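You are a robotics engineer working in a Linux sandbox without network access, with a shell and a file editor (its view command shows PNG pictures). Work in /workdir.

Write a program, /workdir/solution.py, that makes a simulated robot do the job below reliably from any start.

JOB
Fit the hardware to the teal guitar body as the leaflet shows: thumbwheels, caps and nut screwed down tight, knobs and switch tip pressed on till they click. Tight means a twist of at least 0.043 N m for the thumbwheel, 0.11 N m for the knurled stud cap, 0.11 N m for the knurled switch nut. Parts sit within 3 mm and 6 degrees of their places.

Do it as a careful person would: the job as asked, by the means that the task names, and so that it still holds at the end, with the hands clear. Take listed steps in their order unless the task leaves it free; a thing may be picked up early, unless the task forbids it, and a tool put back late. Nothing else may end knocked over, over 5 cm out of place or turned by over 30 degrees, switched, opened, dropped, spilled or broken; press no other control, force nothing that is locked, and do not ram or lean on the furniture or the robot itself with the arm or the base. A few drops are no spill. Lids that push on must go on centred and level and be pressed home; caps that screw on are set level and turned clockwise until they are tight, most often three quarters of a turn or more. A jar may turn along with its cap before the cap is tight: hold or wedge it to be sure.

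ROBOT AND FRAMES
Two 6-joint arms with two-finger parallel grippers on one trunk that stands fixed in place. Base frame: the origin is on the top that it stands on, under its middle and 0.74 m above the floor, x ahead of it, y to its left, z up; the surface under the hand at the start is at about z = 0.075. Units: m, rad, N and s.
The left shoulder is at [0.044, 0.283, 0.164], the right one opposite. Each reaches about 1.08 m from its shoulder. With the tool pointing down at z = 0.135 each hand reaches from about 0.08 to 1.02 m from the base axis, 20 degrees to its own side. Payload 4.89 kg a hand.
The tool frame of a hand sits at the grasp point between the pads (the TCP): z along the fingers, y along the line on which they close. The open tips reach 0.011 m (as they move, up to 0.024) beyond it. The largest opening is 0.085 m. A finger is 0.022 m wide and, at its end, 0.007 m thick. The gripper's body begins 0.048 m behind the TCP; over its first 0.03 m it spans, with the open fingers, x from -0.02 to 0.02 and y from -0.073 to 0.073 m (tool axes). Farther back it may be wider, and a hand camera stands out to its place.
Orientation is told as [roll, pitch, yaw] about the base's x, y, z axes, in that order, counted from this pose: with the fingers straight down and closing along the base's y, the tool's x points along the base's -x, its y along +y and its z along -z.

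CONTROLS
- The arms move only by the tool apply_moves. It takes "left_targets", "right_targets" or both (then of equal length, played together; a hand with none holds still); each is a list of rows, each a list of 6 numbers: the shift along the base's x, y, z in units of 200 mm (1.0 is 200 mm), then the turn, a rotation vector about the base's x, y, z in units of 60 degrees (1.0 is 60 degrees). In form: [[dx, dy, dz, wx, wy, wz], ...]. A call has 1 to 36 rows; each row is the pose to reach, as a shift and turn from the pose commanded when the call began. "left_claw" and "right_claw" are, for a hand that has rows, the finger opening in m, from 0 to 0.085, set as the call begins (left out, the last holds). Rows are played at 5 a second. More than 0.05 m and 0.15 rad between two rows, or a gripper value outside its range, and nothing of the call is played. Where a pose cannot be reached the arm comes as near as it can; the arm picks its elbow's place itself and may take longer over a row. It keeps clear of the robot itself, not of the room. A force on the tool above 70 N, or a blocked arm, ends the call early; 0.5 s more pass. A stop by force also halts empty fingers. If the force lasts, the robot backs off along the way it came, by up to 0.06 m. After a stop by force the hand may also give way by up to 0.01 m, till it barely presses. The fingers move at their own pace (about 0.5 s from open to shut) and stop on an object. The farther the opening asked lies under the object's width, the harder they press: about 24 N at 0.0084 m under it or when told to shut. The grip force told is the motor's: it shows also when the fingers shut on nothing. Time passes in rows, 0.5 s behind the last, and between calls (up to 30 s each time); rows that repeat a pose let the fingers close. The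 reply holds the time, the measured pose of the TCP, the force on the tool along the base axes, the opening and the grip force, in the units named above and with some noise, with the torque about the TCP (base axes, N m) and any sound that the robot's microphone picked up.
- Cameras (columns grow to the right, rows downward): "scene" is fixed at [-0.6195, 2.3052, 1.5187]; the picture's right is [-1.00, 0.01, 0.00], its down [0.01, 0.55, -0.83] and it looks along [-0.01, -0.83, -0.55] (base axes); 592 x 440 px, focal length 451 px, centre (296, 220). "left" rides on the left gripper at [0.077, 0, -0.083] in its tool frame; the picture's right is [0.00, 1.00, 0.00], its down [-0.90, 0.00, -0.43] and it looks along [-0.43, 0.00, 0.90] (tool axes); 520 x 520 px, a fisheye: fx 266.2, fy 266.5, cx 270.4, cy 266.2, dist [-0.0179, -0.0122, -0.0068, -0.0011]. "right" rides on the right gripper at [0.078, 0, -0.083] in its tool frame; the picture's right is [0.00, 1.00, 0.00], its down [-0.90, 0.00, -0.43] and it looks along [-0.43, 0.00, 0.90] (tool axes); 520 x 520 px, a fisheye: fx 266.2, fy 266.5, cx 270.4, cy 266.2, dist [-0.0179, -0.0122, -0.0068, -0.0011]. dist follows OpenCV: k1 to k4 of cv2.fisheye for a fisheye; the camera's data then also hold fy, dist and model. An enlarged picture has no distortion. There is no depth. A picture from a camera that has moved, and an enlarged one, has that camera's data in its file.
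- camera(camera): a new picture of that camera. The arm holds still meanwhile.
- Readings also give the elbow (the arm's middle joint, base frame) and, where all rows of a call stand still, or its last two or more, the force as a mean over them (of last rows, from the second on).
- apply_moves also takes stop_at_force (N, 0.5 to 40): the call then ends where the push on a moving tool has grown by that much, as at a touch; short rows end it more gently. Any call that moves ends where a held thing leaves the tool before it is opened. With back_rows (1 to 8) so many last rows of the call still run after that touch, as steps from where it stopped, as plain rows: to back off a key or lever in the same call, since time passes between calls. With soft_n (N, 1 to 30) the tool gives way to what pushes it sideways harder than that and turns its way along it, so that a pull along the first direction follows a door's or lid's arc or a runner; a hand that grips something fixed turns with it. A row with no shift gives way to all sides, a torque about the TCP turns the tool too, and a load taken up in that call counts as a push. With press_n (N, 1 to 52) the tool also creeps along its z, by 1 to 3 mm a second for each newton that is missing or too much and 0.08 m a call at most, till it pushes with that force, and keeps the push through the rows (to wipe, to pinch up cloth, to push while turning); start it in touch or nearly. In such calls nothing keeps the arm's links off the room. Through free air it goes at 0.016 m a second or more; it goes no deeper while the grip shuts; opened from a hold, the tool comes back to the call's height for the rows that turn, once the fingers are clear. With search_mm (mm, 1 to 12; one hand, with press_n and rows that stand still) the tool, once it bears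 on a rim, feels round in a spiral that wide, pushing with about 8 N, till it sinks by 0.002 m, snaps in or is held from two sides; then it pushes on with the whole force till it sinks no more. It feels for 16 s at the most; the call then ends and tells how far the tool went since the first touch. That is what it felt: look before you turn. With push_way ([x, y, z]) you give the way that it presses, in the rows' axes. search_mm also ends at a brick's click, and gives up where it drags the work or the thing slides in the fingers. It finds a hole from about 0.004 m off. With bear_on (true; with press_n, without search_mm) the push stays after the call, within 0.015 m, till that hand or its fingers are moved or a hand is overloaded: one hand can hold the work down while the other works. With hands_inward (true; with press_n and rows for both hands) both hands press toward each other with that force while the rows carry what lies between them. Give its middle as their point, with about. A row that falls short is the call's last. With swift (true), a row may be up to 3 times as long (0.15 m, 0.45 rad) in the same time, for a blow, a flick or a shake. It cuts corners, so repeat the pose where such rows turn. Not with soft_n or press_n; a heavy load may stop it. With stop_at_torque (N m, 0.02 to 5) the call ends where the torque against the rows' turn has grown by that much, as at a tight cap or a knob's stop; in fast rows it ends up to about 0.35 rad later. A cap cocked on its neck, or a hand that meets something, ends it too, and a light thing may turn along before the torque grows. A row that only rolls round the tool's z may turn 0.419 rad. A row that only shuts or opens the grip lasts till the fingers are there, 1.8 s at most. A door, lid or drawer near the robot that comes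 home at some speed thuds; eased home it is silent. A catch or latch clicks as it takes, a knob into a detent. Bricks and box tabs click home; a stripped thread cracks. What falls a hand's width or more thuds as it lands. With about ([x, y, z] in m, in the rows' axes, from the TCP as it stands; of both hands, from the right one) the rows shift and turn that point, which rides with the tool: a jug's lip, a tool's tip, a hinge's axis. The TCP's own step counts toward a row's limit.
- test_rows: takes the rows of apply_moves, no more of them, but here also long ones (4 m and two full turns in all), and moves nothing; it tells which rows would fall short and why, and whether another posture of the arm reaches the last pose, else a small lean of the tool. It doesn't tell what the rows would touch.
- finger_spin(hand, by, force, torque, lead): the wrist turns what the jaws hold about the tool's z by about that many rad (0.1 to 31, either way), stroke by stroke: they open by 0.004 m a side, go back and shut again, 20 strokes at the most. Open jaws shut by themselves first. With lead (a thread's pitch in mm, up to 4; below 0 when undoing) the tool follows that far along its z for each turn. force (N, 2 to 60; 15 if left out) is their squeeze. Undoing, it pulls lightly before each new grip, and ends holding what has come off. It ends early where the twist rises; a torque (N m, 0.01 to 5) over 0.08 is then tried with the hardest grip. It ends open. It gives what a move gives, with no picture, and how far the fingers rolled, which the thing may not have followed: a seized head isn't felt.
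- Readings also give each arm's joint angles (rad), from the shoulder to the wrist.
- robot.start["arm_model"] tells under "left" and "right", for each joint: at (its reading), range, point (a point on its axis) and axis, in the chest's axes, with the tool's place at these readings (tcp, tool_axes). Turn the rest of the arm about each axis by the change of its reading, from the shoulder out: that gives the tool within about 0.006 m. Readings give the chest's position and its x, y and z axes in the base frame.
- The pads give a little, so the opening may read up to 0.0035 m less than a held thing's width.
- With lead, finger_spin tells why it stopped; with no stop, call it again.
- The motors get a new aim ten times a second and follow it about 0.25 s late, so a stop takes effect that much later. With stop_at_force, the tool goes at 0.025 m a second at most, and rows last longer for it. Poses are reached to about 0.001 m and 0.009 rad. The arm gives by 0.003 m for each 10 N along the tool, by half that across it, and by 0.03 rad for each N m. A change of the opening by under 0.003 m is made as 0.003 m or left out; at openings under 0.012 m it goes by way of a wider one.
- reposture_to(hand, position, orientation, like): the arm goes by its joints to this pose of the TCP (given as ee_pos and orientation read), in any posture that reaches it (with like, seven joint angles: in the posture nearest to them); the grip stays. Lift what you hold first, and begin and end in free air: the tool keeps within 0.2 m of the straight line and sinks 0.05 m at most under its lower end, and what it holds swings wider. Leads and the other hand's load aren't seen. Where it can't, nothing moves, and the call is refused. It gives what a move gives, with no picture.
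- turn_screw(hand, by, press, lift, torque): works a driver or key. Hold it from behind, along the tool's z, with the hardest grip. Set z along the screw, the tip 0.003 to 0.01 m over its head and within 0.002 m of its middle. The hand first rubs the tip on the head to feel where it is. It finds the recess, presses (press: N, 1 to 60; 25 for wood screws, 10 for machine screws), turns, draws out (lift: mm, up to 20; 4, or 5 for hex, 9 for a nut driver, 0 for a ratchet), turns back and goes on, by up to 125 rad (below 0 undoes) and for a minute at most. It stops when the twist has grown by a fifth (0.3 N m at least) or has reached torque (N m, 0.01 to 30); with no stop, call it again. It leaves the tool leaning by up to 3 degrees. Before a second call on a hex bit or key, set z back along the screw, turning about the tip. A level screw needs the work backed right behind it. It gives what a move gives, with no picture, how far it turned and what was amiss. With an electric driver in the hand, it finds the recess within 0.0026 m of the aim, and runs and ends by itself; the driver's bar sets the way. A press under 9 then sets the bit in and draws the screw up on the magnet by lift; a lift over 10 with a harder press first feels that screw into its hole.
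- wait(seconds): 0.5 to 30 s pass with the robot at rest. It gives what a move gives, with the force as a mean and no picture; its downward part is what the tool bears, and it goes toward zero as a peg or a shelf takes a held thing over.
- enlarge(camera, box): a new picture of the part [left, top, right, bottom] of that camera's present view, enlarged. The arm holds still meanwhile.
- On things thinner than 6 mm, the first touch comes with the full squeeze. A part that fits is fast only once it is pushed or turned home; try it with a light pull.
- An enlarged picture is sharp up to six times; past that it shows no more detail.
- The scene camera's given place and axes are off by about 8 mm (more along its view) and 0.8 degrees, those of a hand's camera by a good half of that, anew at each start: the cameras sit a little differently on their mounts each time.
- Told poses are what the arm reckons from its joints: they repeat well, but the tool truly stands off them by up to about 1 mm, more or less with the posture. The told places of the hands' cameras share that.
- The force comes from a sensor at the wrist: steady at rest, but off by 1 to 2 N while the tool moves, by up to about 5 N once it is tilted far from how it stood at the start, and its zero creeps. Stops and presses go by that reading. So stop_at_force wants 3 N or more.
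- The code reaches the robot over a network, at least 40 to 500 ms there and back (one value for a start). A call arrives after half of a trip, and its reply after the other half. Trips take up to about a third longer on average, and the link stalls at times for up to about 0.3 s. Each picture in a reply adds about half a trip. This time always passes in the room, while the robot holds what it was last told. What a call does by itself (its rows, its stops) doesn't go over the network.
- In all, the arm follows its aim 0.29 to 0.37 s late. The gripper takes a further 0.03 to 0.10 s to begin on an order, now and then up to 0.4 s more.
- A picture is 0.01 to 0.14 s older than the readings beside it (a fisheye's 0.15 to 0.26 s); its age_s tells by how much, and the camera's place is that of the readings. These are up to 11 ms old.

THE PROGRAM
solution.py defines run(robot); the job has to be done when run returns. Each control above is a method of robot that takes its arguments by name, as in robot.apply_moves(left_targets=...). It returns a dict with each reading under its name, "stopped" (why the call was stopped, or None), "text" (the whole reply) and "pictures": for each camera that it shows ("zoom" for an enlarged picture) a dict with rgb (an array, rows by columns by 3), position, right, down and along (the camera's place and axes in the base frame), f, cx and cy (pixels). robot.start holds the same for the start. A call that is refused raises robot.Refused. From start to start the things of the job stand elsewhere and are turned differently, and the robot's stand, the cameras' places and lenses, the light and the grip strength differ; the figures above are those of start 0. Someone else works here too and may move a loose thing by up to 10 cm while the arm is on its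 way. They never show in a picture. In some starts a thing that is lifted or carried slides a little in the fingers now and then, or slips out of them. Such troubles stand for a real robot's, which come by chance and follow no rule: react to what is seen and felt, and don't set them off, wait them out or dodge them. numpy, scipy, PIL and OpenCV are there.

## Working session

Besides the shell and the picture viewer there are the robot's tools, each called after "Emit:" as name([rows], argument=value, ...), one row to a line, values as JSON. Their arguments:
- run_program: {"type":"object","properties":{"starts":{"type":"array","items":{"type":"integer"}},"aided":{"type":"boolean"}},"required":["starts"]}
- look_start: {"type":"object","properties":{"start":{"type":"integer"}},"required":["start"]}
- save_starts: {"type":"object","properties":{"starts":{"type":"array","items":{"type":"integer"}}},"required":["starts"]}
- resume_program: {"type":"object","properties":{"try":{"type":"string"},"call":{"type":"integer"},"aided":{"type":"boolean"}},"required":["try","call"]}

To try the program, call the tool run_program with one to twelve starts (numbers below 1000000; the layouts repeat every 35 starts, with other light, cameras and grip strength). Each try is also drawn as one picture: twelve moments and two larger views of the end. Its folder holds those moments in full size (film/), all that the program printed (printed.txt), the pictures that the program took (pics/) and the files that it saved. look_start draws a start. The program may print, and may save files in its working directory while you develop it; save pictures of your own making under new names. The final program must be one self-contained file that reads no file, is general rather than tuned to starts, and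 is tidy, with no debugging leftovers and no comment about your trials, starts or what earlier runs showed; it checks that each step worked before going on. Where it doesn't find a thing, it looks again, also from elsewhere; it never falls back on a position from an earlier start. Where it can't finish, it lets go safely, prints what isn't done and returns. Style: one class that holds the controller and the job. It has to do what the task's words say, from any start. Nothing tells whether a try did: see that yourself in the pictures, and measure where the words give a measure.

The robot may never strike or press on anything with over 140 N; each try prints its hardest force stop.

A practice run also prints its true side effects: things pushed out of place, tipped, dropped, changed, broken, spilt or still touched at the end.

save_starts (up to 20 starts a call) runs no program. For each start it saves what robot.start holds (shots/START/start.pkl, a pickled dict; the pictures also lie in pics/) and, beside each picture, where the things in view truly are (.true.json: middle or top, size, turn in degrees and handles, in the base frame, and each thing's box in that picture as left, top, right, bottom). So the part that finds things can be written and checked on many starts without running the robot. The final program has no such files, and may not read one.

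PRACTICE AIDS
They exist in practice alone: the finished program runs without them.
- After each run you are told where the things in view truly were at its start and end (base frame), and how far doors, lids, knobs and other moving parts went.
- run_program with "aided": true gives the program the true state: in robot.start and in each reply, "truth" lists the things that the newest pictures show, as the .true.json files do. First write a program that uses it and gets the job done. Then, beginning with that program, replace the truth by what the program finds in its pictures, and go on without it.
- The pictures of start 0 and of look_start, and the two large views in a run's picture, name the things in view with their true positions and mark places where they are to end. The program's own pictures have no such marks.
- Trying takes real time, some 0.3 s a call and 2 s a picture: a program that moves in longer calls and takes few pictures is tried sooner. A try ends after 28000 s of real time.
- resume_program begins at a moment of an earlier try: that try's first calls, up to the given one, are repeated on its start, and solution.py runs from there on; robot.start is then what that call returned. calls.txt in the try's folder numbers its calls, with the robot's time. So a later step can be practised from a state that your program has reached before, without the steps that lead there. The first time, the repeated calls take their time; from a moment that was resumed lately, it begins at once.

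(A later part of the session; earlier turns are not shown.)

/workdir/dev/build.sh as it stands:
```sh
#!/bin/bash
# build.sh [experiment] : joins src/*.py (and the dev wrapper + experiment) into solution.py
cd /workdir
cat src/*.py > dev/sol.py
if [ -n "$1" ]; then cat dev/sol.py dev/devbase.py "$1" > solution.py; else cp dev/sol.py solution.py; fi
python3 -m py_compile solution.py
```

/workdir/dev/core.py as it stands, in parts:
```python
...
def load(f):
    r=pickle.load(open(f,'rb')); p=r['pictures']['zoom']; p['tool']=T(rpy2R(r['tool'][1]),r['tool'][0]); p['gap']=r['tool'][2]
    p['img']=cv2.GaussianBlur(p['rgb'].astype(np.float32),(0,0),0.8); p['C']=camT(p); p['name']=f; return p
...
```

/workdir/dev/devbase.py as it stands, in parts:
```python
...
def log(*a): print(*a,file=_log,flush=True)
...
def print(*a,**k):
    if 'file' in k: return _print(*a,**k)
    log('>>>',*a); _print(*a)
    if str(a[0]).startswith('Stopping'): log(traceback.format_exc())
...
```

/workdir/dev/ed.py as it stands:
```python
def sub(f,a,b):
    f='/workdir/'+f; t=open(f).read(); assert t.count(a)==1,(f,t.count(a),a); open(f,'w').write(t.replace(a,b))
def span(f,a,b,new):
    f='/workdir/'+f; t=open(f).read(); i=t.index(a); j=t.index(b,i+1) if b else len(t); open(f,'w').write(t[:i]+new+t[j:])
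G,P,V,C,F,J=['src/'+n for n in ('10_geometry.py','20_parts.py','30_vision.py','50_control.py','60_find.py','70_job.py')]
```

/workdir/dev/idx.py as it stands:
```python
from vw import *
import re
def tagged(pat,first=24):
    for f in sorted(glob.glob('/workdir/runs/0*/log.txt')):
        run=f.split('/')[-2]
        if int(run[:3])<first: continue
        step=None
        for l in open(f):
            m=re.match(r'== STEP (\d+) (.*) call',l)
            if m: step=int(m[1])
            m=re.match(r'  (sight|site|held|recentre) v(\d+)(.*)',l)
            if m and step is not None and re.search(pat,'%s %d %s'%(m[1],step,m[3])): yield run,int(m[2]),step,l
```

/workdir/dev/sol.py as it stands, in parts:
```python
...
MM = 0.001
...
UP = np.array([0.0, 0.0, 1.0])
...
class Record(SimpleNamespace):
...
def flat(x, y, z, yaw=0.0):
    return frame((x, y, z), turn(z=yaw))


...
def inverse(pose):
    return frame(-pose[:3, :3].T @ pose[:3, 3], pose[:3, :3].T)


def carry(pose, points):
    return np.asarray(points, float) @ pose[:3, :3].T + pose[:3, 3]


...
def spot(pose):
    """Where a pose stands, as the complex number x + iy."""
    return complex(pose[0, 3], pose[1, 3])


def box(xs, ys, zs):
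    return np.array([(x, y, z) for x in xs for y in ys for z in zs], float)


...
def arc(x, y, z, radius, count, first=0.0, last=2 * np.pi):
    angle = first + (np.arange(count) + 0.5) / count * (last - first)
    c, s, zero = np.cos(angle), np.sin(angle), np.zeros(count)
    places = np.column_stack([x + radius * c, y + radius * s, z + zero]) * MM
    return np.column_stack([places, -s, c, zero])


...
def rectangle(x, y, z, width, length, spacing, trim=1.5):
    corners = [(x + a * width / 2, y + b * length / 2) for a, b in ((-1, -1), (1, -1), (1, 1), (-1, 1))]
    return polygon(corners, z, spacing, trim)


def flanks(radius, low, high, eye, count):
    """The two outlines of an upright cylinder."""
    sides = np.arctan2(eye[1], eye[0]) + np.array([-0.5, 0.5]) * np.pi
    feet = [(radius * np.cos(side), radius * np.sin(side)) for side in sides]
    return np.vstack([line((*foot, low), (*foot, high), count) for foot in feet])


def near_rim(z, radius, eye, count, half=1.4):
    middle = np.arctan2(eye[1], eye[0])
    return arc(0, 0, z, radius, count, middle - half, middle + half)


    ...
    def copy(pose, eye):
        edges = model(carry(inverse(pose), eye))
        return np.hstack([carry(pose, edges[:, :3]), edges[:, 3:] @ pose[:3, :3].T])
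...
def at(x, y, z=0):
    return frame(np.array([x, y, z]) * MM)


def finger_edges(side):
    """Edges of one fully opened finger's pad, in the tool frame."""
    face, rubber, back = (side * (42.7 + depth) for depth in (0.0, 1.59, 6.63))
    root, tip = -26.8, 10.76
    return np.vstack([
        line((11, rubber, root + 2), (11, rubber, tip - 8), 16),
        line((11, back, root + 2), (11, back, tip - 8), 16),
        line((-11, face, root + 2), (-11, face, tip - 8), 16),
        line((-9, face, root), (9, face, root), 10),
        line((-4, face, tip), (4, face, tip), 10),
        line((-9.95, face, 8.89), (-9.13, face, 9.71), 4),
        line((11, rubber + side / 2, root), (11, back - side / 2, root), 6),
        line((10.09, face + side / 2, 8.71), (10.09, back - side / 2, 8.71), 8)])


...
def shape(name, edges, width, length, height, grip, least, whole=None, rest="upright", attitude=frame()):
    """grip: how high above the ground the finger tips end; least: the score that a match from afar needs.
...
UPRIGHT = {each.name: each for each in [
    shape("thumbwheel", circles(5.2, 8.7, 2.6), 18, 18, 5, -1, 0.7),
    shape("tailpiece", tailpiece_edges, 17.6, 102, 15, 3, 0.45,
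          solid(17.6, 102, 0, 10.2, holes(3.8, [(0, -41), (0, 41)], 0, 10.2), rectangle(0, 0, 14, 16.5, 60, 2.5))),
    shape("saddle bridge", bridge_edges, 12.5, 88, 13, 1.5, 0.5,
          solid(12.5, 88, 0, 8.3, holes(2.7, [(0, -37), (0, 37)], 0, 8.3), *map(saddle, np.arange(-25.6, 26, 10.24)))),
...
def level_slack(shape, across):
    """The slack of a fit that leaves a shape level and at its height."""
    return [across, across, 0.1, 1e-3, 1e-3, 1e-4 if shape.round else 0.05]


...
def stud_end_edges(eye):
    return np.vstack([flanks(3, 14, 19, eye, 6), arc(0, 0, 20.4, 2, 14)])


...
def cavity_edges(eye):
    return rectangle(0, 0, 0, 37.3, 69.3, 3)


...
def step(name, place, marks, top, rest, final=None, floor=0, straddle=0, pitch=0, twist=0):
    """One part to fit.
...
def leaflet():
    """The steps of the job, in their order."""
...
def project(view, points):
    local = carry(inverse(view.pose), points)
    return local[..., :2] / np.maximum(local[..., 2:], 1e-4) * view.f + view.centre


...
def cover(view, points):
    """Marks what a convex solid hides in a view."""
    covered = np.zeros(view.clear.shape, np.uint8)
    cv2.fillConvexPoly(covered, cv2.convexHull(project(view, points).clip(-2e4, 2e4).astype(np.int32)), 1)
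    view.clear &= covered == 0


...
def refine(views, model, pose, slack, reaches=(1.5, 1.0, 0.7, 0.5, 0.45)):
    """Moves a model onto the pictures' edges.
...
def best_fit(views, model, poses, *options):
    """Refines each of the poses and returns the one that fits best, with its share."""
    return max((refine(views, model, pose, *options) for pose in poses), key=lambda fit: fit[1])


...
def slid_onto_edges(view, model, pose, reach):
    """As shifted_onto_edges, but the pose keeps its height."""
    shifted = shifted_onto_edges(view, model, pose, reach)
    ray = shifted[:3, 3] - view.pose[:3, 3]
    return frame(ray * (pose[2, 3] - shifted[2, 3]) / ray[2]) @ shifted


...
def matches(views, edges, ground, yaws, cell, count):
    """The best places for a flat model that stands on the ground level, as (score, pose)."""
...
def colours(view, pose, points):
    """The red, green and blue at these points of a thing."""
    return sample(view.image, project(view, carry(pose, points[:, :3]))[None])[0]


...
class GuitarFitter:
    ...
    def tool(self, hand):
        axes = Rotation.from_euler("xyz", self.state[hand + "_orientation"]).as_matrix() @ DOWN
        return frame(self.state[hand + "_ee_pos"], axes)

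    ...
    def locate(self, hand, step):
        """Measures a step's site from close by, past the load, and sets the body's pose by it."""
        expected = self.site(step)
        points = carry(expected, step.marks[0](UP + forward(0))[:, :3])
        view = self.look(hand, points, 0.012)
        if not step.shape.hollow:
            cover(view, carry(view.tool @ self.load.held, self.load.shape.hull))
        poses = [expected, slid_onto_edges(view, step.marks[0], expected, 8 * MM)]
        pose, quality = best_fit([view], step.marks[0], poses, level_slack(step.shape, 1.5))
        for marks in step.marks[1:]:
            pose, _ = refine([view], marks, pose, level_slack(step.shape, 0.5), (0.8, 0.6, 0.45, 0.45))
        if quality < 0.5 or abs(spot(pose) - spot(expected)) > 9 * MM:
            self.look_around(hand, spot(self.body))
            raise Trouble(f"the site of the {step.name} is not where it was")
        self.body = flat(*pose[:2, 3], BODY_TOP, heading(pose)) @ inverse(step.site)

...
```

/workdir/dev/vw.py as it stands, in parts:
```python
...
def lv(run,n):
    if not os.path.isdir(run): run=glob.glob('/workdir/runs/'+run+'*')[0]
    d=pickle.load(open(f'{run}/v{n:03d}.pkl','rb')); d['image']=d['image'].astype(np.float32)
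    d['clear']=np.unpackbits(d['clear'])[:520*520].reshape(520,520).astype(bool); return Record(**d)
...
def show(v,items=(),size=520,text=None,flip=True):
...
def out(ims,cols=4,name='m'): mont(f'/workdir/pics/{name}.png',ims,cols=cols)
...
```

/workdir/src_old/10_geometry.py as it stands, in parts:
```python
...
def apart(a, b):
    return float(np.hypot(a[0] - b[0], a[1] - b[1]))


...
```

View /workdir/pics/m.png

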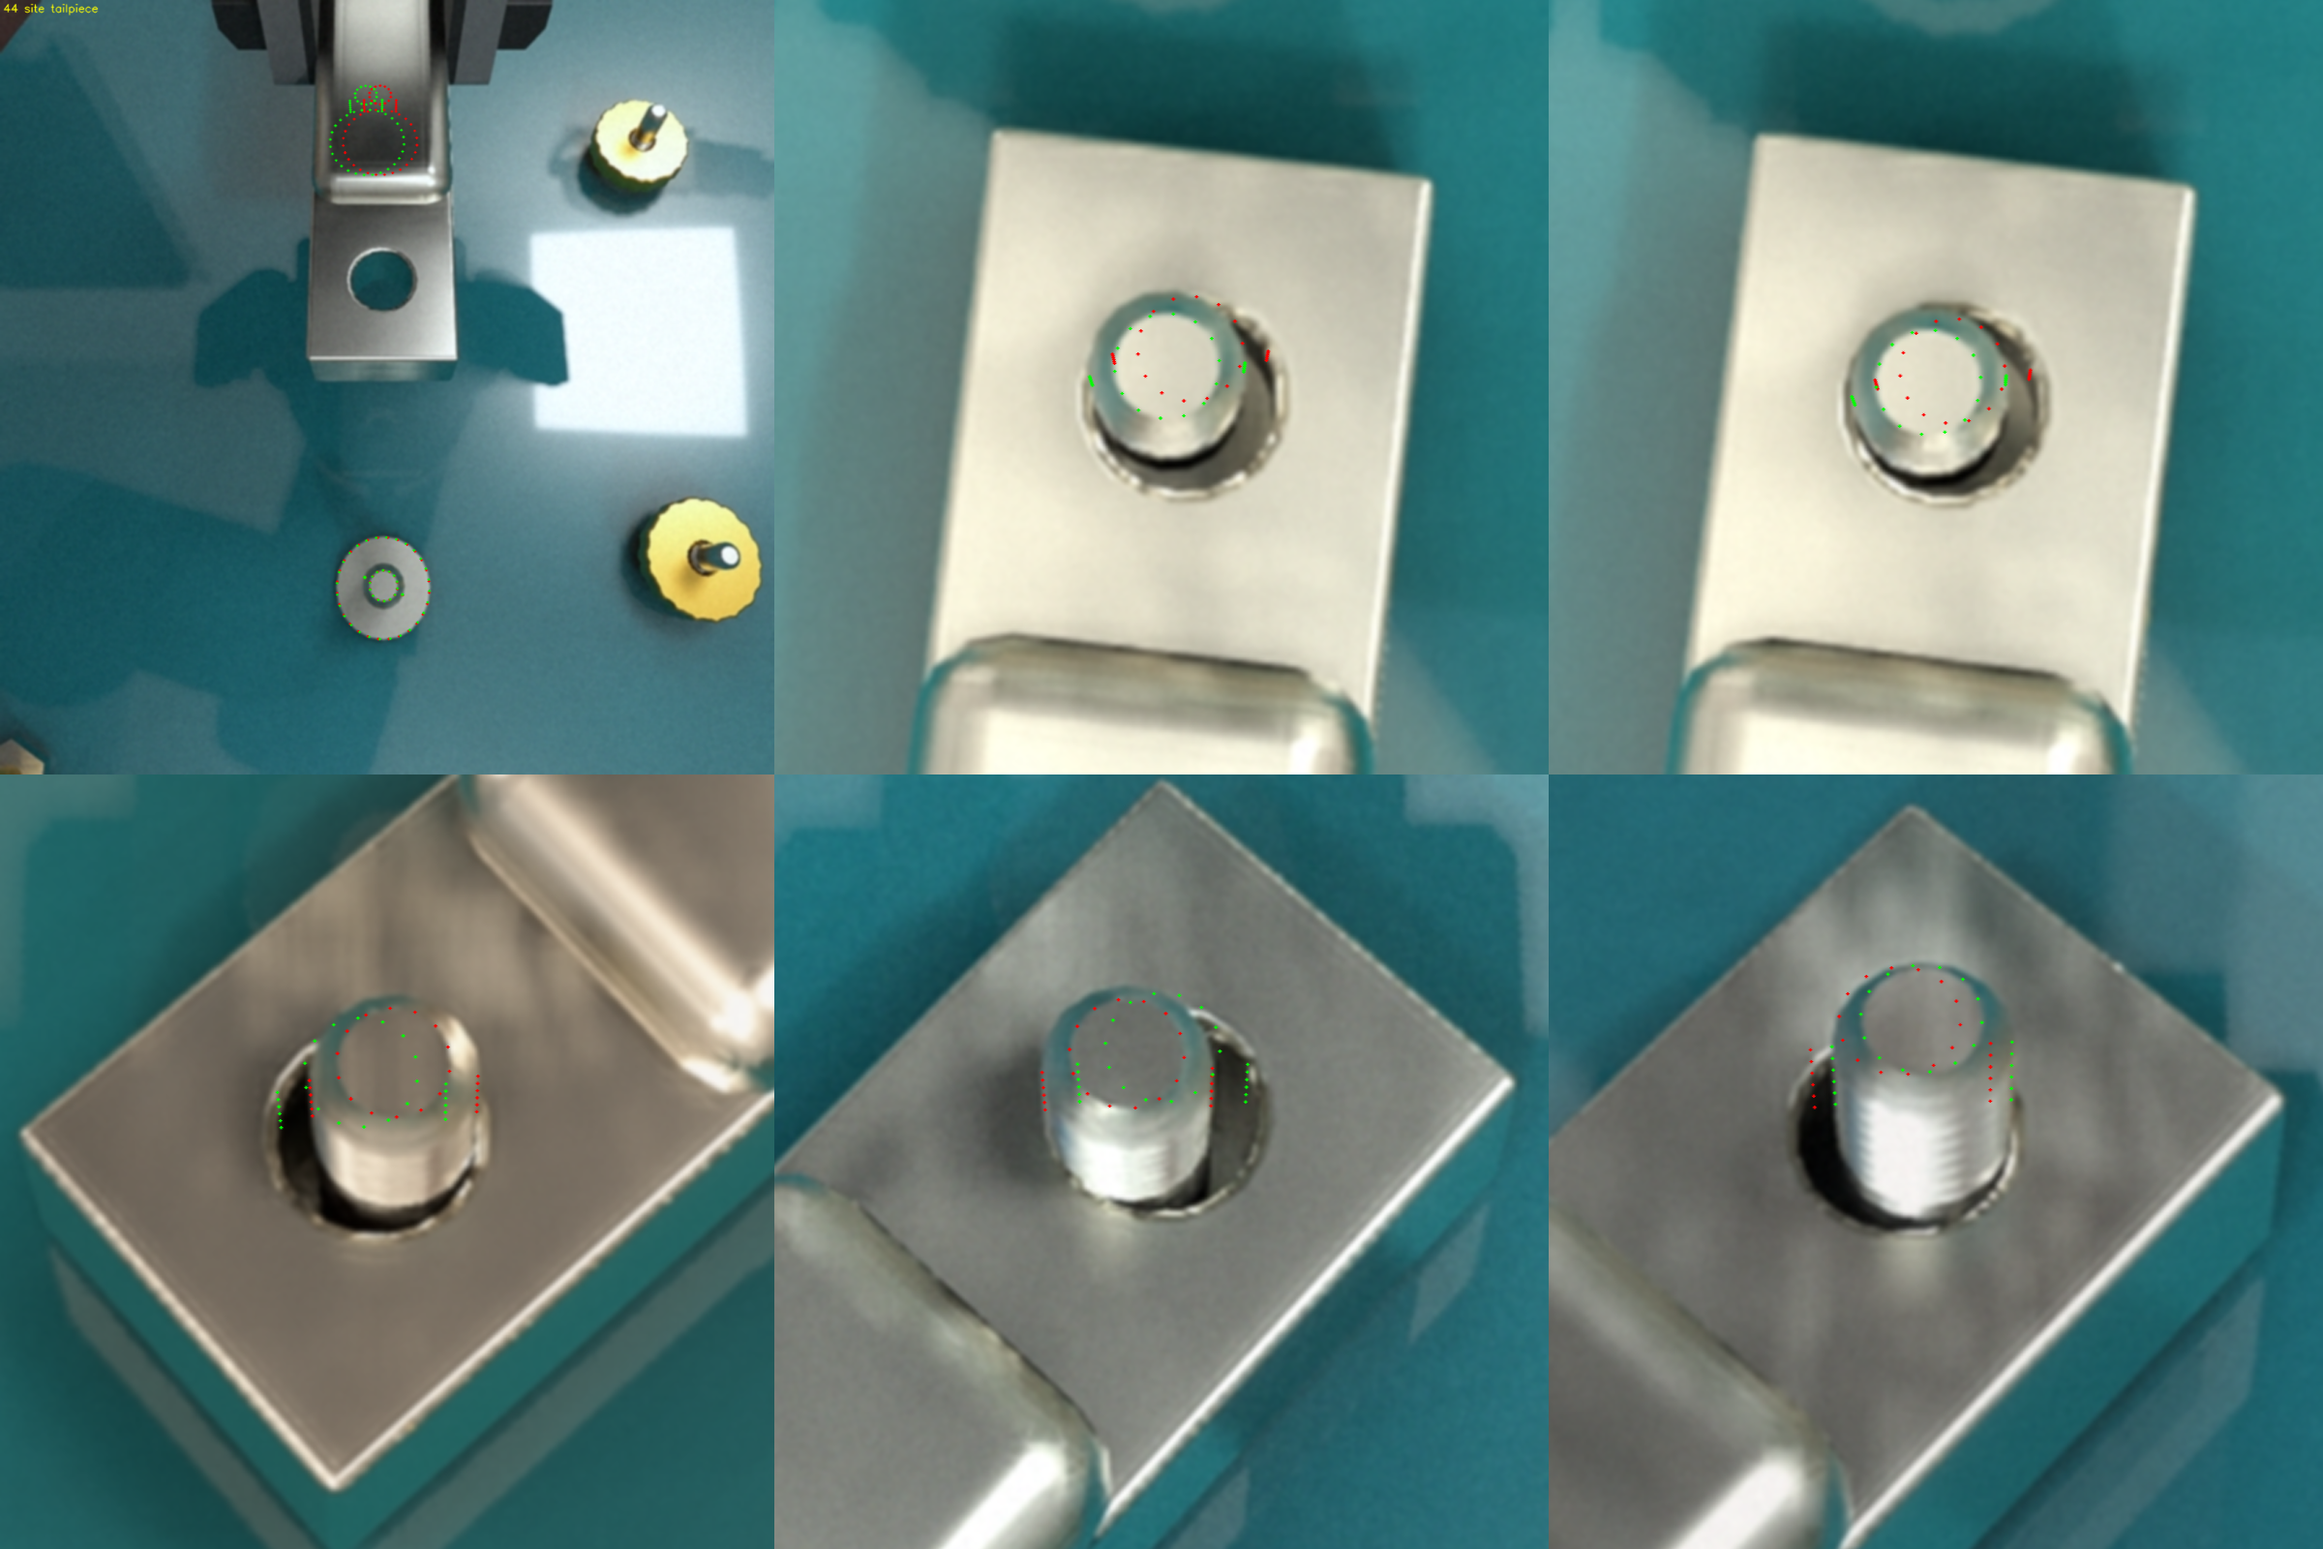

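```bash
cd /workdir/dev; cat > k5.py <<'EOF'
from idx import *
import collections,sol
def cav(eye): return rectangle(0,0,0,37.55,69.55,3)
def se(eye): return np.vstack([flanks(3, 14, 19, eye, 6), arc(0, 0, 20.4, 2, 14), arc(0,0,19.4,3,16)])
def around(P,d): return [P@at(*s) for s in box((0,-d,d),(0,-d,d),(0,))]
ST=leaflet(); D=collections.defaultdict(list); ims=[]
for run,n,k,l in tagged(r'^site '):
    v=lv(run,n); s=ST[k]
    if v.tag!='site '+s.name or v.held is None: continue
    if not s.shape.hollow: cover(v,carry(v.tool@v.held,s.shape.hull))
    P=v.body@s.site; m=s.marks[0]
    p0,q0=best_fit([v],m,[P,slid_onto_edges(v,m,P,8*MM)],level_slack(s.shape,1.5))
    for mk in s.marks[1:]: p0,_=refine([v],mk,p0,level_slack(s.shape,0.5),(0.8,0.6,0.45,0.45))
    if m is cavity_edges: m=cav
    sl=level_slack(s.shape,1.5); sl[5]=min(sl[5],0.01)
    p1,q1=best_fit([v],m,[slid_onto_edges(v,m,P,8*MM)]+around(P,2.5),sl,(1.5,1.0,0.7,0.7))
    f=cav if m is cav else se if s.name=='stud cap' else s.marks[-1]
    p2,q2=best_fit([v],f,around(p1,0.8),sl,(0.7,0.5,0.45,0.45))
    D[s.name].append((q1,q2,abs(spot(p2)-spot(p0))*1000,run,n))
    if s.name=='stud cap' or abs(spot(p2)-spot(p0))>.3*MM:
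        im=show(v,[(p0,f,(0,0,255)),(p2,f,(0,255,0))],size=900,text='')
        c=((519-project(v,carry(p2,f(UP)[:,:3]).mean(axis=0)))*900/520).astype(int).clip(110,790)
        im=im[c[1]-110:c[1]+110,c[0]-110:c[0]+110].copy() if s.shape.round else cv2.resize(im,(220,220))
        if s.shape.round: ims.append(im)
for k,v in D.items():
    a=np.array([x[:3] for x in v]); print(k,len(v),'new q min/med',np.sort(a[:,0])[:3],np.median(a[:,0]).round(2),'fine',np.sort(a[:,1])[:3],'d med %.2f'%np.median(a[:,2]),[(float(round(x[2],2)),x[3][:3]+x[3][9:],x[4]) for x in v if x[2]>.3])
out(ims,9)
EOF
time python k5.py
```

```text
thumbwheel 38 new q min/med [0.94 0.94 0.96] 0.96 fine [0.9  0.94 0.94] d med 0.00 []
tailpiece 27 new q min/med [0.89 0.9  0.91] 0.94 fine [0.88 0.9  0.91] d med 0.01 [(0.45, '03340', 39)]
saddle bridge 19 new q min/med [0.77 0.82 0.84] 0.92 fine [0.77 0.77 0.78] d med 0.01 []
stud cap 38 new q min/med [0.82 0.83 0.85] 0.9 fine [0.86 0.93 0.95] d med 0.10 [(1.15, '02410', 63), (0.54, '02410', 74), (1.12, '0249', 60), (0.48, '02618', 53), (0.56, '03019', 68), (1.02, '0309', 65), (0.53, '032105', 54), (0.5, '03238', 64), (0.73, '03340', 60), (0.55, '03343', 56)]
silver pickup 24 new q min/med [0.97 0.97 1.  ] 1.0 fine [0.85 0.96 0.96] d med 0.13 [(2.38, '03238', 75), (0.86, '03239', 68)]
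black pickup 27 new q min/med [0.88 0.99 1.  ] 1.0 fine [0.75 0.9  0.91] d med 0.17 [(0.53, '032105', 80), (0.5, '032105', 82), (0.51, '03239', 73), (0.36, '03340', 74), (0.69, '03343', 84)]
pickup ring 45 new q min/med [0.78 0.79 0.81] 0.83 fine [0.78 0.78 0.79] d med 0.02 []
switch plate 19 new q min/med [0.96 0.97 0.97] 1.0 fine [0.96 0.97 0.99] d med 0.00 []
switch nut 19 new q min/med [0.93 0.98 0.98] 1.0 fine [0.91 0.96 0.96] d med 0.00 [(0.33, '03037', 100)]
switch tip 19 new q min/med [0.72 0.96 0.96] 0.99 fine [0.91 0.91 0.93] d med 0.00 []
gold knob 40 new q min/med [0.67 0.72 0.74] 0.78 fine [0.7  0.7  0.74] d med 0.00 []
black knob 33 new q min/med [0.7  0.7  0.72] 0.76 fine [0.67 0.67 0.72] d med 0.00 []
real	0m40.505s
user	0m38.937s
sys	0m1.644s
```

View /workdir/pics/m.png

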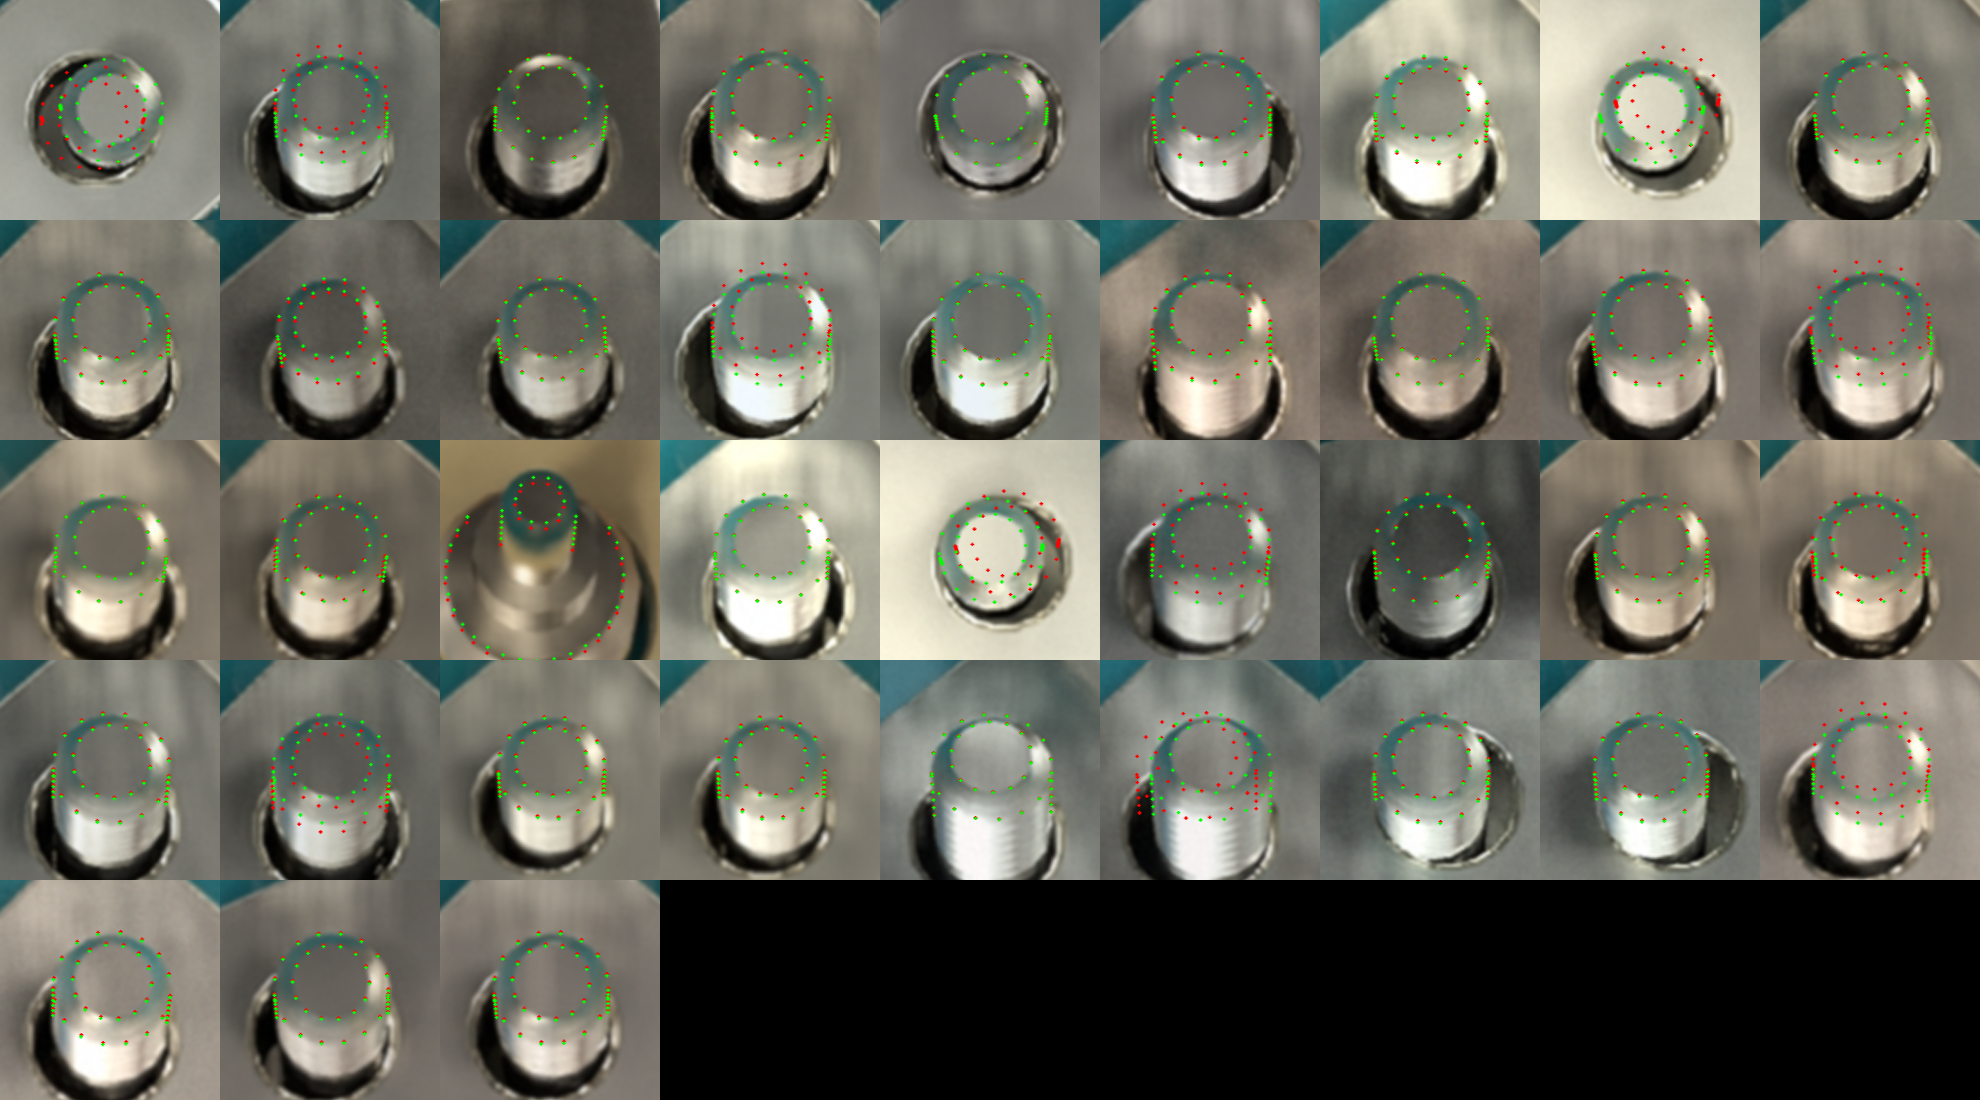

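```bash
cd /workdir/dev; python - <<'EOF'
from ed import *
sub(P,'''    return np.vstack([flanks(3, 14, 19, eye, 6), arc(0, 0, 20.4, 2, 14)])''','''    return np.vstack([flanks(3, 14, 19, eye, 6), arc(0, 0, 19.4, 3, 16), arc(0, 0, 20.4, 2, 14)])''')
sub(P,'rectangle(0, 0, 0, 37.3, 69.3, 3)','rectangle(0, 0, 0, 37.55, 69.55, 3)')
sub(G,'''def finger_edges(side):''','''def around(pose, distance):
    """A pose and its eight neighbours, distance mm apart."""
    return [pose @ at(x, y) for x in (0, -distance, distance) for y in (0, -distance, distance)]


def finger_edges(side):''')
span(F,'''        poses = [expected, slid_onto_edges(view, step.marks[0], expected, 8 * MM)]''','''        if quality < 0.5 or''','''        slack = np.minimum(level_slack(step.shape, 1.5), (2, 2, 2, 0.01, 0.01, 0.01))
        poses = [*around(expected, 2.5), slid_onto_edges(view, step.marks[0], expected, 8 * MM)]
        pose, quality = best_fit([view], step.marks[0], poses, slack, (1.5, 1.0, 0.7, 0.7))
        pose, _ = best_fit([view], step.marks[-1], around(pose, 0.8), slack, (0.7, 0.5, 0.45, 0.45))
''')
EOF
cd ..; dev/build.sh dev/none.py; cd dev; cat > k7.py <<'EOF'
from idx import *
import re,sol
L=[]
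for run,n,k,l in tagged(r'^(sight|held) 1[3-6] '):
    v=lv(run,n)
    if 'knob' not in v.tag: continue
    if 'sight' in v.tag:
        m=re.search(r'(True|False) \[(.*?)\]',l); P=flat(*np.array(m[2].split(),float)*MM)
    else:
        m=re.search(r'held v\d+ \[(.*?)\]',l); P=v.tool@v.held; P[:3,3]=carry(v.tool,np.array(m[1].split(),float)*MM)
    L.append((run,n,v,P,v.tag))
pickle.dump([(r,n,P,t) for r,n,v,P,t in L],open('/tmp/knobs.pkl','wb'))
def m0(eye): return np.vstack([arc(0, 0, 16.2, 11.6, 54), arc(0, 0, 16.2, 7, 22)])
def mk(r,z,n=40): return lambda eye: np.vstack([arc(0, 0, z, r, n), arc(0, 0, 16.2, 7, 36)])
sh=UPRIGHT['black knob']
for name,m in (('old',m0),('12.1/15.4',mk(12.1,15.4)),('12.2/15.3',mk(12.2,15.3)),('12.0/15.6',mk(12,15.6)),('11.9/15.8',mk(11.9,15.8))):
    o=[]
    for kind in ('sight black','sight gold','held black','held gold'):
        Q=[]
        for run,n,v,P,t in L:
            if t.startswith(kind):
                a=(1.5,1,.7,.7) if 'sight' in kind else (1.5,1,.7,.5,.45)
                p,q=best_fit([v],m,[P,slid_onto_edges(v,m,P,7*MM)],level_slack(sh,2),a); Q.append((q,abs(spot(p)-spot(P))*1000))
        Q=np.array(Q); o.append('%s %s med %.2f d %.2f/%.2f'%(kind,np.sort(Q[:,0])[:3],np.median(Q[:,0]),np.median(Q[:,1]),Q[:,1].max()))
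    print(name,' | '.join(o))
EOF
time python k7.py
```

```text
old sight black [0.53 0.54 0.54] med 0.87 d 0.05/1.89 | sight gold [0.76 0.76 0.79] med 0.91 d 0.04/0.06 | held black [0.57 0.67 0.68] med 0.79 d 0.04/0.11 | held gold [0.67 0.69 0.72] med 0.81 d 0.05/0.11
12.1/15.4 sight black [0.76 0.8  0.82] med 0.86 d 0.11/1.87 | sight gold [0.64 0.78 0.8 ] med 0.87 d 0.12/0.40 | held black [0.69 0.74 0.75] med 0.79 d 0.05/0.15 | held gold [0.57 0.57 0.6 ] med 0.82 d 0.05/0.32
12.2/15.3 sight black [0.87 0.87 0.88] med 0.97 d 0.11/1.86 | sight gold [0.74 0.86 0.87] med 0.95 d 0.12/0.40 | held black [0.71 0.72 0.78] med 0.83 d 0.05/0.12 | held gold [0.58 0.61 0.62] med 0.86 d 0.05/0.29
12.0/15.6 sight black [0.74 0.75 0.75] med 0.80 d 0.09/1.88 | sight gold [0.63 0.72 0.75] med 0.80 d 0.12/0.48 | held black [0.62 0.68 0.68] med 0.76 d 0.05/0.12 | held gold [0.67 0.68 0.7 ] med 0.77 d 0.05/0.40
11.9/15.8 sight black [0.7  0.72 0.74] med 0.79 d 0.08/1.89 | sight gold [0.63 0.68 0.71] med 0.78 d 0.08/0.26 | held black [0.63 0.63 0.65] med 0.73 d 0.05/0.11 | held gold [0.63 0.65 0.66] med 0.75 d 0.05/0.32
real	0m39.911s
user	0m34.497s
sys	0m4.854s
```

```bash
cd /workdir/dev; cat > k8.py <<'EOF'
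from idx import *
import re,sol,time
# far views: true knob places from the stock lists of whole runs
def m0(eye): return np.vstack([arc(0, 0, 16.2, 11.6, 54), arc(0, 0, 16.2, 7, 22)])
def m1(eye): return np.vstack([arc(0, 0, 15.3, 12.2, 44), arc(0, 0, 16.2, 7, 32)])
rows=[]
for f in sorted(glob.glob('/workdir/runs/0*/log.txt')):
    run=f.split('/')[-2]
    if run[:3] not in ('024','026','030','032','033'): continue
    t=open(f).read(); m=re.search(r'stock v(\d+) .*\n(.*)\n',t)
    K=[(k,complex(int(x),int(y))*MM) for k,x,y in re.findall(r'(gold|black) knob \[ *(-?\d+) +(-?\d+)',m[2])]
    for n in range(7,int(m[1])+1):
        v=lv(run,n)
        if v.tag!='scan' or v.hand!='right': continue
        for j,mod in enumerate((m0,m1)):
            for s,p in matches([v],mod(UP),0,[0.],.7*MM,8):
                kind=[k for k,w in K if abs(w-spot(p))<.005]
                if s>.45: rows.append((j,run,n,kind[0] if kind else 'other',s,p))
pickle.dump(rows,open('/tmp/kfar.pkl','wb'))
for j in (0,1):
    for kind in ('gold','black','other'):
        best={}
        for r in rows:
            if r[0]==j and r[3]==kind:
                key=(r[1],round(r[5][0,3]/.02),round(r[5][1,3]/.02)); best[key]=max(best.get(key,0),r[4])
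        a=np.sort(list(best.values())); print(j,kind,len(a),a[:6],np.median(a).round(2),a[-6:])
EOF
time python k8.py
```

```text
0 gold 41 [0.84 0.89 0.91 0.91 0.91 0.91] 0.94 [0.95 0.95 0.95 0.96 0.96 0.96]
0 black 42 [0.63 0.71 0.73 0.75 0.77 0.77] 0.85 [0.9  0.9  0.91 0.91 0.92 0.94]
0 other 162 [0.45 0.45 0.45 0.45 0.45 0.45] 0.58 [0.78 0.79 0.8  0.8  0.8  0.81]
1 gold 42 [0.8  0.92 0.92 0.92 0.93 0.93] 0.94 [0.96 0.96 0.96 0.96 0.96 0.96]
1 black 42 [0.75 0.76 0.77 0.79 0.79 0.79] 0.86 [0.89 0.89 0.9  0.9  0.9  0.92]
1 other 134 [0.45 0.45 0.45 0.45 0.45 0.45] 0.65 [0.79 0.79 0.79 0.79 0.8  0.81]
real	0m8.998s
user	0m7.946s
sys	0m0.914s
```

```bash
cd /workdir/dev; sed -i 's/arc(0, 0, 15.3, 12.2, 44), arc(0, 0, 16.2, 7, 32)/arc(0, 0, 15.3, 12.2, 54), arc(0, 0, 16.2, 7, 24)/' k8.py; python k8.py; cat > k9.py <<'EOF'
from idx import *
far=[(r[1],r[2],r[5],'far '+r[3],r[4]) for r in pickle.load(open('/tmp/kfar.pkl','rb')) if r[0]==1 and r[4]>.58]
near=[(r,n,P,t,1) for r,n,P,t in pickle.load(open('/tmp/knobs.pkl','rb')) if t.startswith('sight')]
import collections
D=collections.defaultdict(list)
for run,n,P,t,s in far+near:
    v=lv(run,n); eye=carry(inverse(P),v.pose[:3,3])
    top,flank,ground=(colours(v,P,p) for p in (arc(0,0,16,9.5,24),near_rim(9,12.2,eye,12,.9),arc(0,0,16,18,24)))
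    w=[p@(1,0,-1)/(p@(1,0,1)+1) for p in (top,ground)]
    D[t].append((np.median(top@(1,0,-1)),np.median(flank@(1,0,-1)),np.percentile(abs(w[0]-w[1]),60),np.median(w[0]),np.median(top.mean(axis=1)),np.median(top.mean(axis=1))/np.median(ground.mean(axis=1)),np.degrees(np.arctan2(np.hypot(*eye[:2]),eye[2])),s,run[:3]+run[9:],n))
np.set_printoptions(precision=2,suppress=True,linewidth=200)
for t,v in D.items():
    a=np.array([x[:8] for x in v]); print(t,len(v))
    for j,nm in enumerate(('topRB','flankRB','dwarm','warm','bright','rel')): print('   ',nm,np.sort(a[:,j])[:5],np.median(a[:,j]).round(2),np.sort(a[:,j])[-5:])
    if 'gold' in t:
        for x in sorted(v)[:5]: print('      ',np.array(x[:8]),x[8:])
    if 'black' in t:
        for x in sorted(v,key=lambda x:x[2])[:4]: print('      ',np.array(x[:8]),x[8:])
pickle.dump(dict(D),open('/tmp/kcol.pkl','wb'))
EOF
python k9.py
```

```text
0 gold 41 [0.84 0.89 0.91 0.91 0.91 0.91] 0.94 [0.95 0.95 0.95 0.96 0.96 0.96]
0 black 42 [0.63 0.71 0.73 0.75 0.77 0.77] 0.85 [0.9  0.9  0.91 0.91 0.92 0.94]
0 other 162 [0.45 0.45 0.45 0.45 0.45 0.45] 0.58 [0.78 0.79 0.8  0.8  0.8  0.81]
1 gold 43 [0.84 0.92 0.92 0.92 0.92 0.92] 0.94 [0.96 0.96 0.96 0.96 0.96 0.97]
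1 black 42 [0.69 0.71 0.73 0.74 0.74 0.76] 0.83 [0.87 0.87 0.88 0.89 0.89 0.89]
1 other 131 [0.45 0.45 0.45 0.45 0.46 0.46] 0.64 [0.78 0.78 0.78 0.78 0.79 0.8 ]
far black 61
    topRB [-24.76  -7.84  -7.54  -4.51  -4.31] 5.12 [14.42 15.68 16.12 21.44 29.27]
    flankRB [5.94 6.83 7.38 8.04 8.78] 16.12 [28.07 29.63 31.24 31.25 32.2 ]
    dwarm [0.12 0.12 0.13 0.13 0.13] 0.18 [0.24 0.24 0.26 0.27 0.3 ]
    warm [-0.06 -0.05 -0.04 -0.04 -0.04] 0.03 [0.08 0.08 0.08 0.09 0.1 ]
    bright [23.07 30.7  31.12 31.45 31.98] 77.46 [164.6  165.52 208.89 211.16 236.42]
    rel [0.28 0.3  0.3  0.32 0.34] 0.88 [1.63 1.65 1.67 1.73 1.96]
       [ 13.48  15.52   0.12   0.05 123.08   1.65  15.49   0.83] ('02612', 14)
       [11.16 13.41  0.12  0.1  57.79  0.79 24.45  0.68] ('03037', 15)
       [12.6  16.99  0.13  0.09 71.33  1.01  5.86  0.73] ('03236', 14)
       [ 6.35 12.49  0.13  0.05 67.65  0.84 22.09  0.71] ('03343', 15)
far other 116
    topRB [16.95 17.21 18.58 19.89 22.88] 59.88 [ 97.15  97.16 101.27 116.29 120.52]
    flankRB [15.73 19.69 20.55 20.94 21.32] 70.7 [ 99.71 100.03 102.56 104.38 106.54]
    dwarm [0.01 0.01 0.01 0.02 0.02] 0.11 [0.2  0.2  0.2  0.21 0.21]
    warm [0.07 0.09 0.1  0.11 0.11] 0.26 [0.48 0.48 0.49 0.49 0.5 ]
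    bright [50.49 53.7  54.01 54.65 55.36] 124.9 [188.4  192.79 206.28 208.02 215.37]
    rel [0.66 0.67 0.67 0.67 0.68] 0.81 [1.03 1.06 1.06 1.09 1.12]
far gold 66
    topRB [ 53.72  74.53  75.67 104.01 106.72] 147.49 [181.69 186.64 187.51 201.66 202.36]
    flankRB [64.19 65.15 65.36 68.57 70.86] 95.26 [129.09 130.92 134.08 135.06 135.31]
    dwarm [0.05 0.06 0.06 0.1  0.11] 0.27 [0.42 0.42 0.42 0.42 0.43]
    warm [0.12 0.17 0.19 0.28 0.28] 0.47 [0.66 0.68 0.69 0.72 0.72]
    bright [130.2  131.28 131.56 131.78 135.82] 175.27 [209.56 210.82 213.38 223.83 236.51]
    rel [1.2  1.2  1.22 1.22 1.22] 2.25 [2.72 2.8  3.   3.13 3.17]
       [ 53.72 135.31   0.15   0.12 236.51   2.72  21.82   0.84] ('03343', 14)
       [ 74.53  75.6    0.05   0.19 203.31   1.71  22.25   0.94] ('032105', 15)
       [ 75.67  76.13   0.06   0.17 223.83   1.62  25.19   0.92] ('0246', 15)
       [104.01  92.99   0.11   0.28 200.05   2.44  14.52   0.94] ('02618', 13)
       [106.72  83.77   0.13   0.28 201.97   2.54  13.88   0.95] ('02618', 14)
sight gold knob 48
    topRB [20.3  25.81 39.   39.6  41.33] 149.04 [185.19 187.83 191.04 191.04 192.  ]
    flankRB [47.22 57.78 60.16 64.64 68.16] 102.56 [130.79 131.9  134.51 136.68 158.31]
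    dwarm [0.06 0.07 0.09 0.1  0.1 ] 0.33 [0.42 0.45 0.45 0.58 0.59]
    warm [0.04 0.08 0.09 0.09 0.1 ] 0.52 [0.64 0.65 0.66 0.67 0.75]
    bright [100.48 114.75 122.18 124.05 134.01] 164.71 [223.89 229.23 230.47 231.51 247.98]
    rel [1.11 1.14 1.15 1.17 1.18] 2.15 [3.43 3.83 3.96 4.17 4.23]
       [ 20.3  118.28   0.17   0.04 247.98   2.91  24.97   1.  ] ('0309', 123)
       [ 25.81  57.78   0.14   0.08 170.94   4.17  24.67   1.  ] ('02617', 128)
       [ 39.    70.5    0.07   0.09 223.89   3.83  25.83   1.  ] ('03238', 116)
       [ 39.6   80.2    0.12   0.09 222.63   3.43  23.66   1.  ] ('02612', 110)
       [ 41.33  60.16   0.13   0.11 186.3    3.2   24.73   1.  ] ('02617', 122)
sight black knob 53
    topRB [-11.79  -9.21  -4.55  -4.12  -3.94] 1.14 [ 9.43 10.26 10.72 12.   12.84]
    flankRB [0.84 1.   1.13 1.52 1.56] 13.46 [35.58 35.99 37.86 45.2  46.34]
    dwarm [0.14 0.14 0.14 0.14 0.15] 0.2 [0.22 0.23 0.23 0.23 0.24]
    warm [-0.04 -0.03 -0.03 -0.03 -0.03] 0.01 [0.07 0.07 0.07 0.08 0.08]
    bright [34.98 35.35 38.01 38.31 39.19] 54.92 [148.19 189.04 192.51 199.82 215.  ]
    rel [0.31 0.31 0.34 0.34 0.35] 0.54 [2.05 2.24 2.47 2.58 3.53]
       [ -0.99   7.64   0.14  -0.   192.51   2.58  24.67   1.  ] ('0246', 128)
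       [ 4.03 11.76  0.14  0.04 53.36  0.78 23.11  1.  ] ('02411', 121)
       [ -1.09   9.64   0.14  -0.   125.07   1.52  23.68   1.  ] ('02410', 137)
       [ 10.26  11.09   0.14   0.03 189.04   2.05  24.49   1.  ] ('03343', 128)
```

```bash
cd /workdir/dev; python - <<'EOF'
import pickle,numpy as np
np.set_printoptions(precision=2,suppress=True,linewidth=200)
D=pickle.load(open('/tmp/kcol.pkl','rb'))
for t in D:
    if 'other' in t: continue
    a=np.array([x[:8] for x in D[t]])
    for lo,hi in ((0,8),(8,14),(14,19),(19,30),(30,90)):
        b=a[(a[:,6]>=lo)&(a[:,6]<hi)]
        if len(b): print('%-18s'%t,lo,hi,len(b),'top',b[:,0].min().round(),b[:,0].max().round(),'flank',b[:,1].min().round(),b[:,1].max().round(),'max of both',b[:,:2].max(axis=1).min().round(),b[:,:2].max().round())
EOF
```

```text
far black          0 8 2 top 11.0 13.0 flank 16.0 17.0 max of both 16.0 17.0
far black          8 14 13 top -5.0 14.0 flank 8.0 31.0 max of both 8.0 31.0
far black          14 19 6 top 5.0 13.0 flank 13.0 31.0 max of both 13.0 31.0
far black          19 30 23 top -25.0 29.0 flank 6.0 32.0 max of both 6.0 32.0
far black          30 90 17 top -8.0 16.0 flank 9.0 26.0 max of both 9.0 26.0
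far gold           0 8 10 top 136.0 182.0 flank 80.0 131.0 max of both 136.0 182.0
far gold           8 14 5 top 107.0 148.0 flank 84.0 97.0 max of both 107.0 148.0
far gold           14 19 11 top 104.0 157.0 flank 65.0 96.0 max of both 104.0 157.0
far gold           19 30 27 top 54.0 202.0 flank 64.0 135.0 max of both 76.0 202.0
far gold           30 90 13 top 108.0 188.0 flank 87.0 129.0 max of both 108.0 188.0
sight gold knob    0 8 7 top 132.0 179.0 flank 107.0 158.0 max of both 132.0 179.0
sight gold knob    14 19 6 top 158.0 191.0 flank 82.0 112.0 max of both 158.0 191.0
sight gold knob    19 30 29 top 20.0 192.0 flank 58.0 135.0 max of both 58.0 192.0
sight gold knob    30 90 6 top 138.0 182.0 flank 47.0 111.0 max of both 138.0 182.0
sight black knob   0 8 17 top -2.0 4.0 flank 1.0 38.0 max of both 1.0 38.0
sight black knob   8 14 3 top 2.0 2.0 flank 36.0 46.0 max of both 36.0 46.0
sight black knob   14 19 3 top -4.0 4.0 flank 12.0 31.0 max of both 12.0 31.0
sight black knob   19 30 26 top -12.0 13.0 flank 7.0 36.0 max of both 7.0 36.0
sight black knob   30 90 4 top -3.0 4.0 flank 6.0 15.0 max of both 6.0 15.0
```

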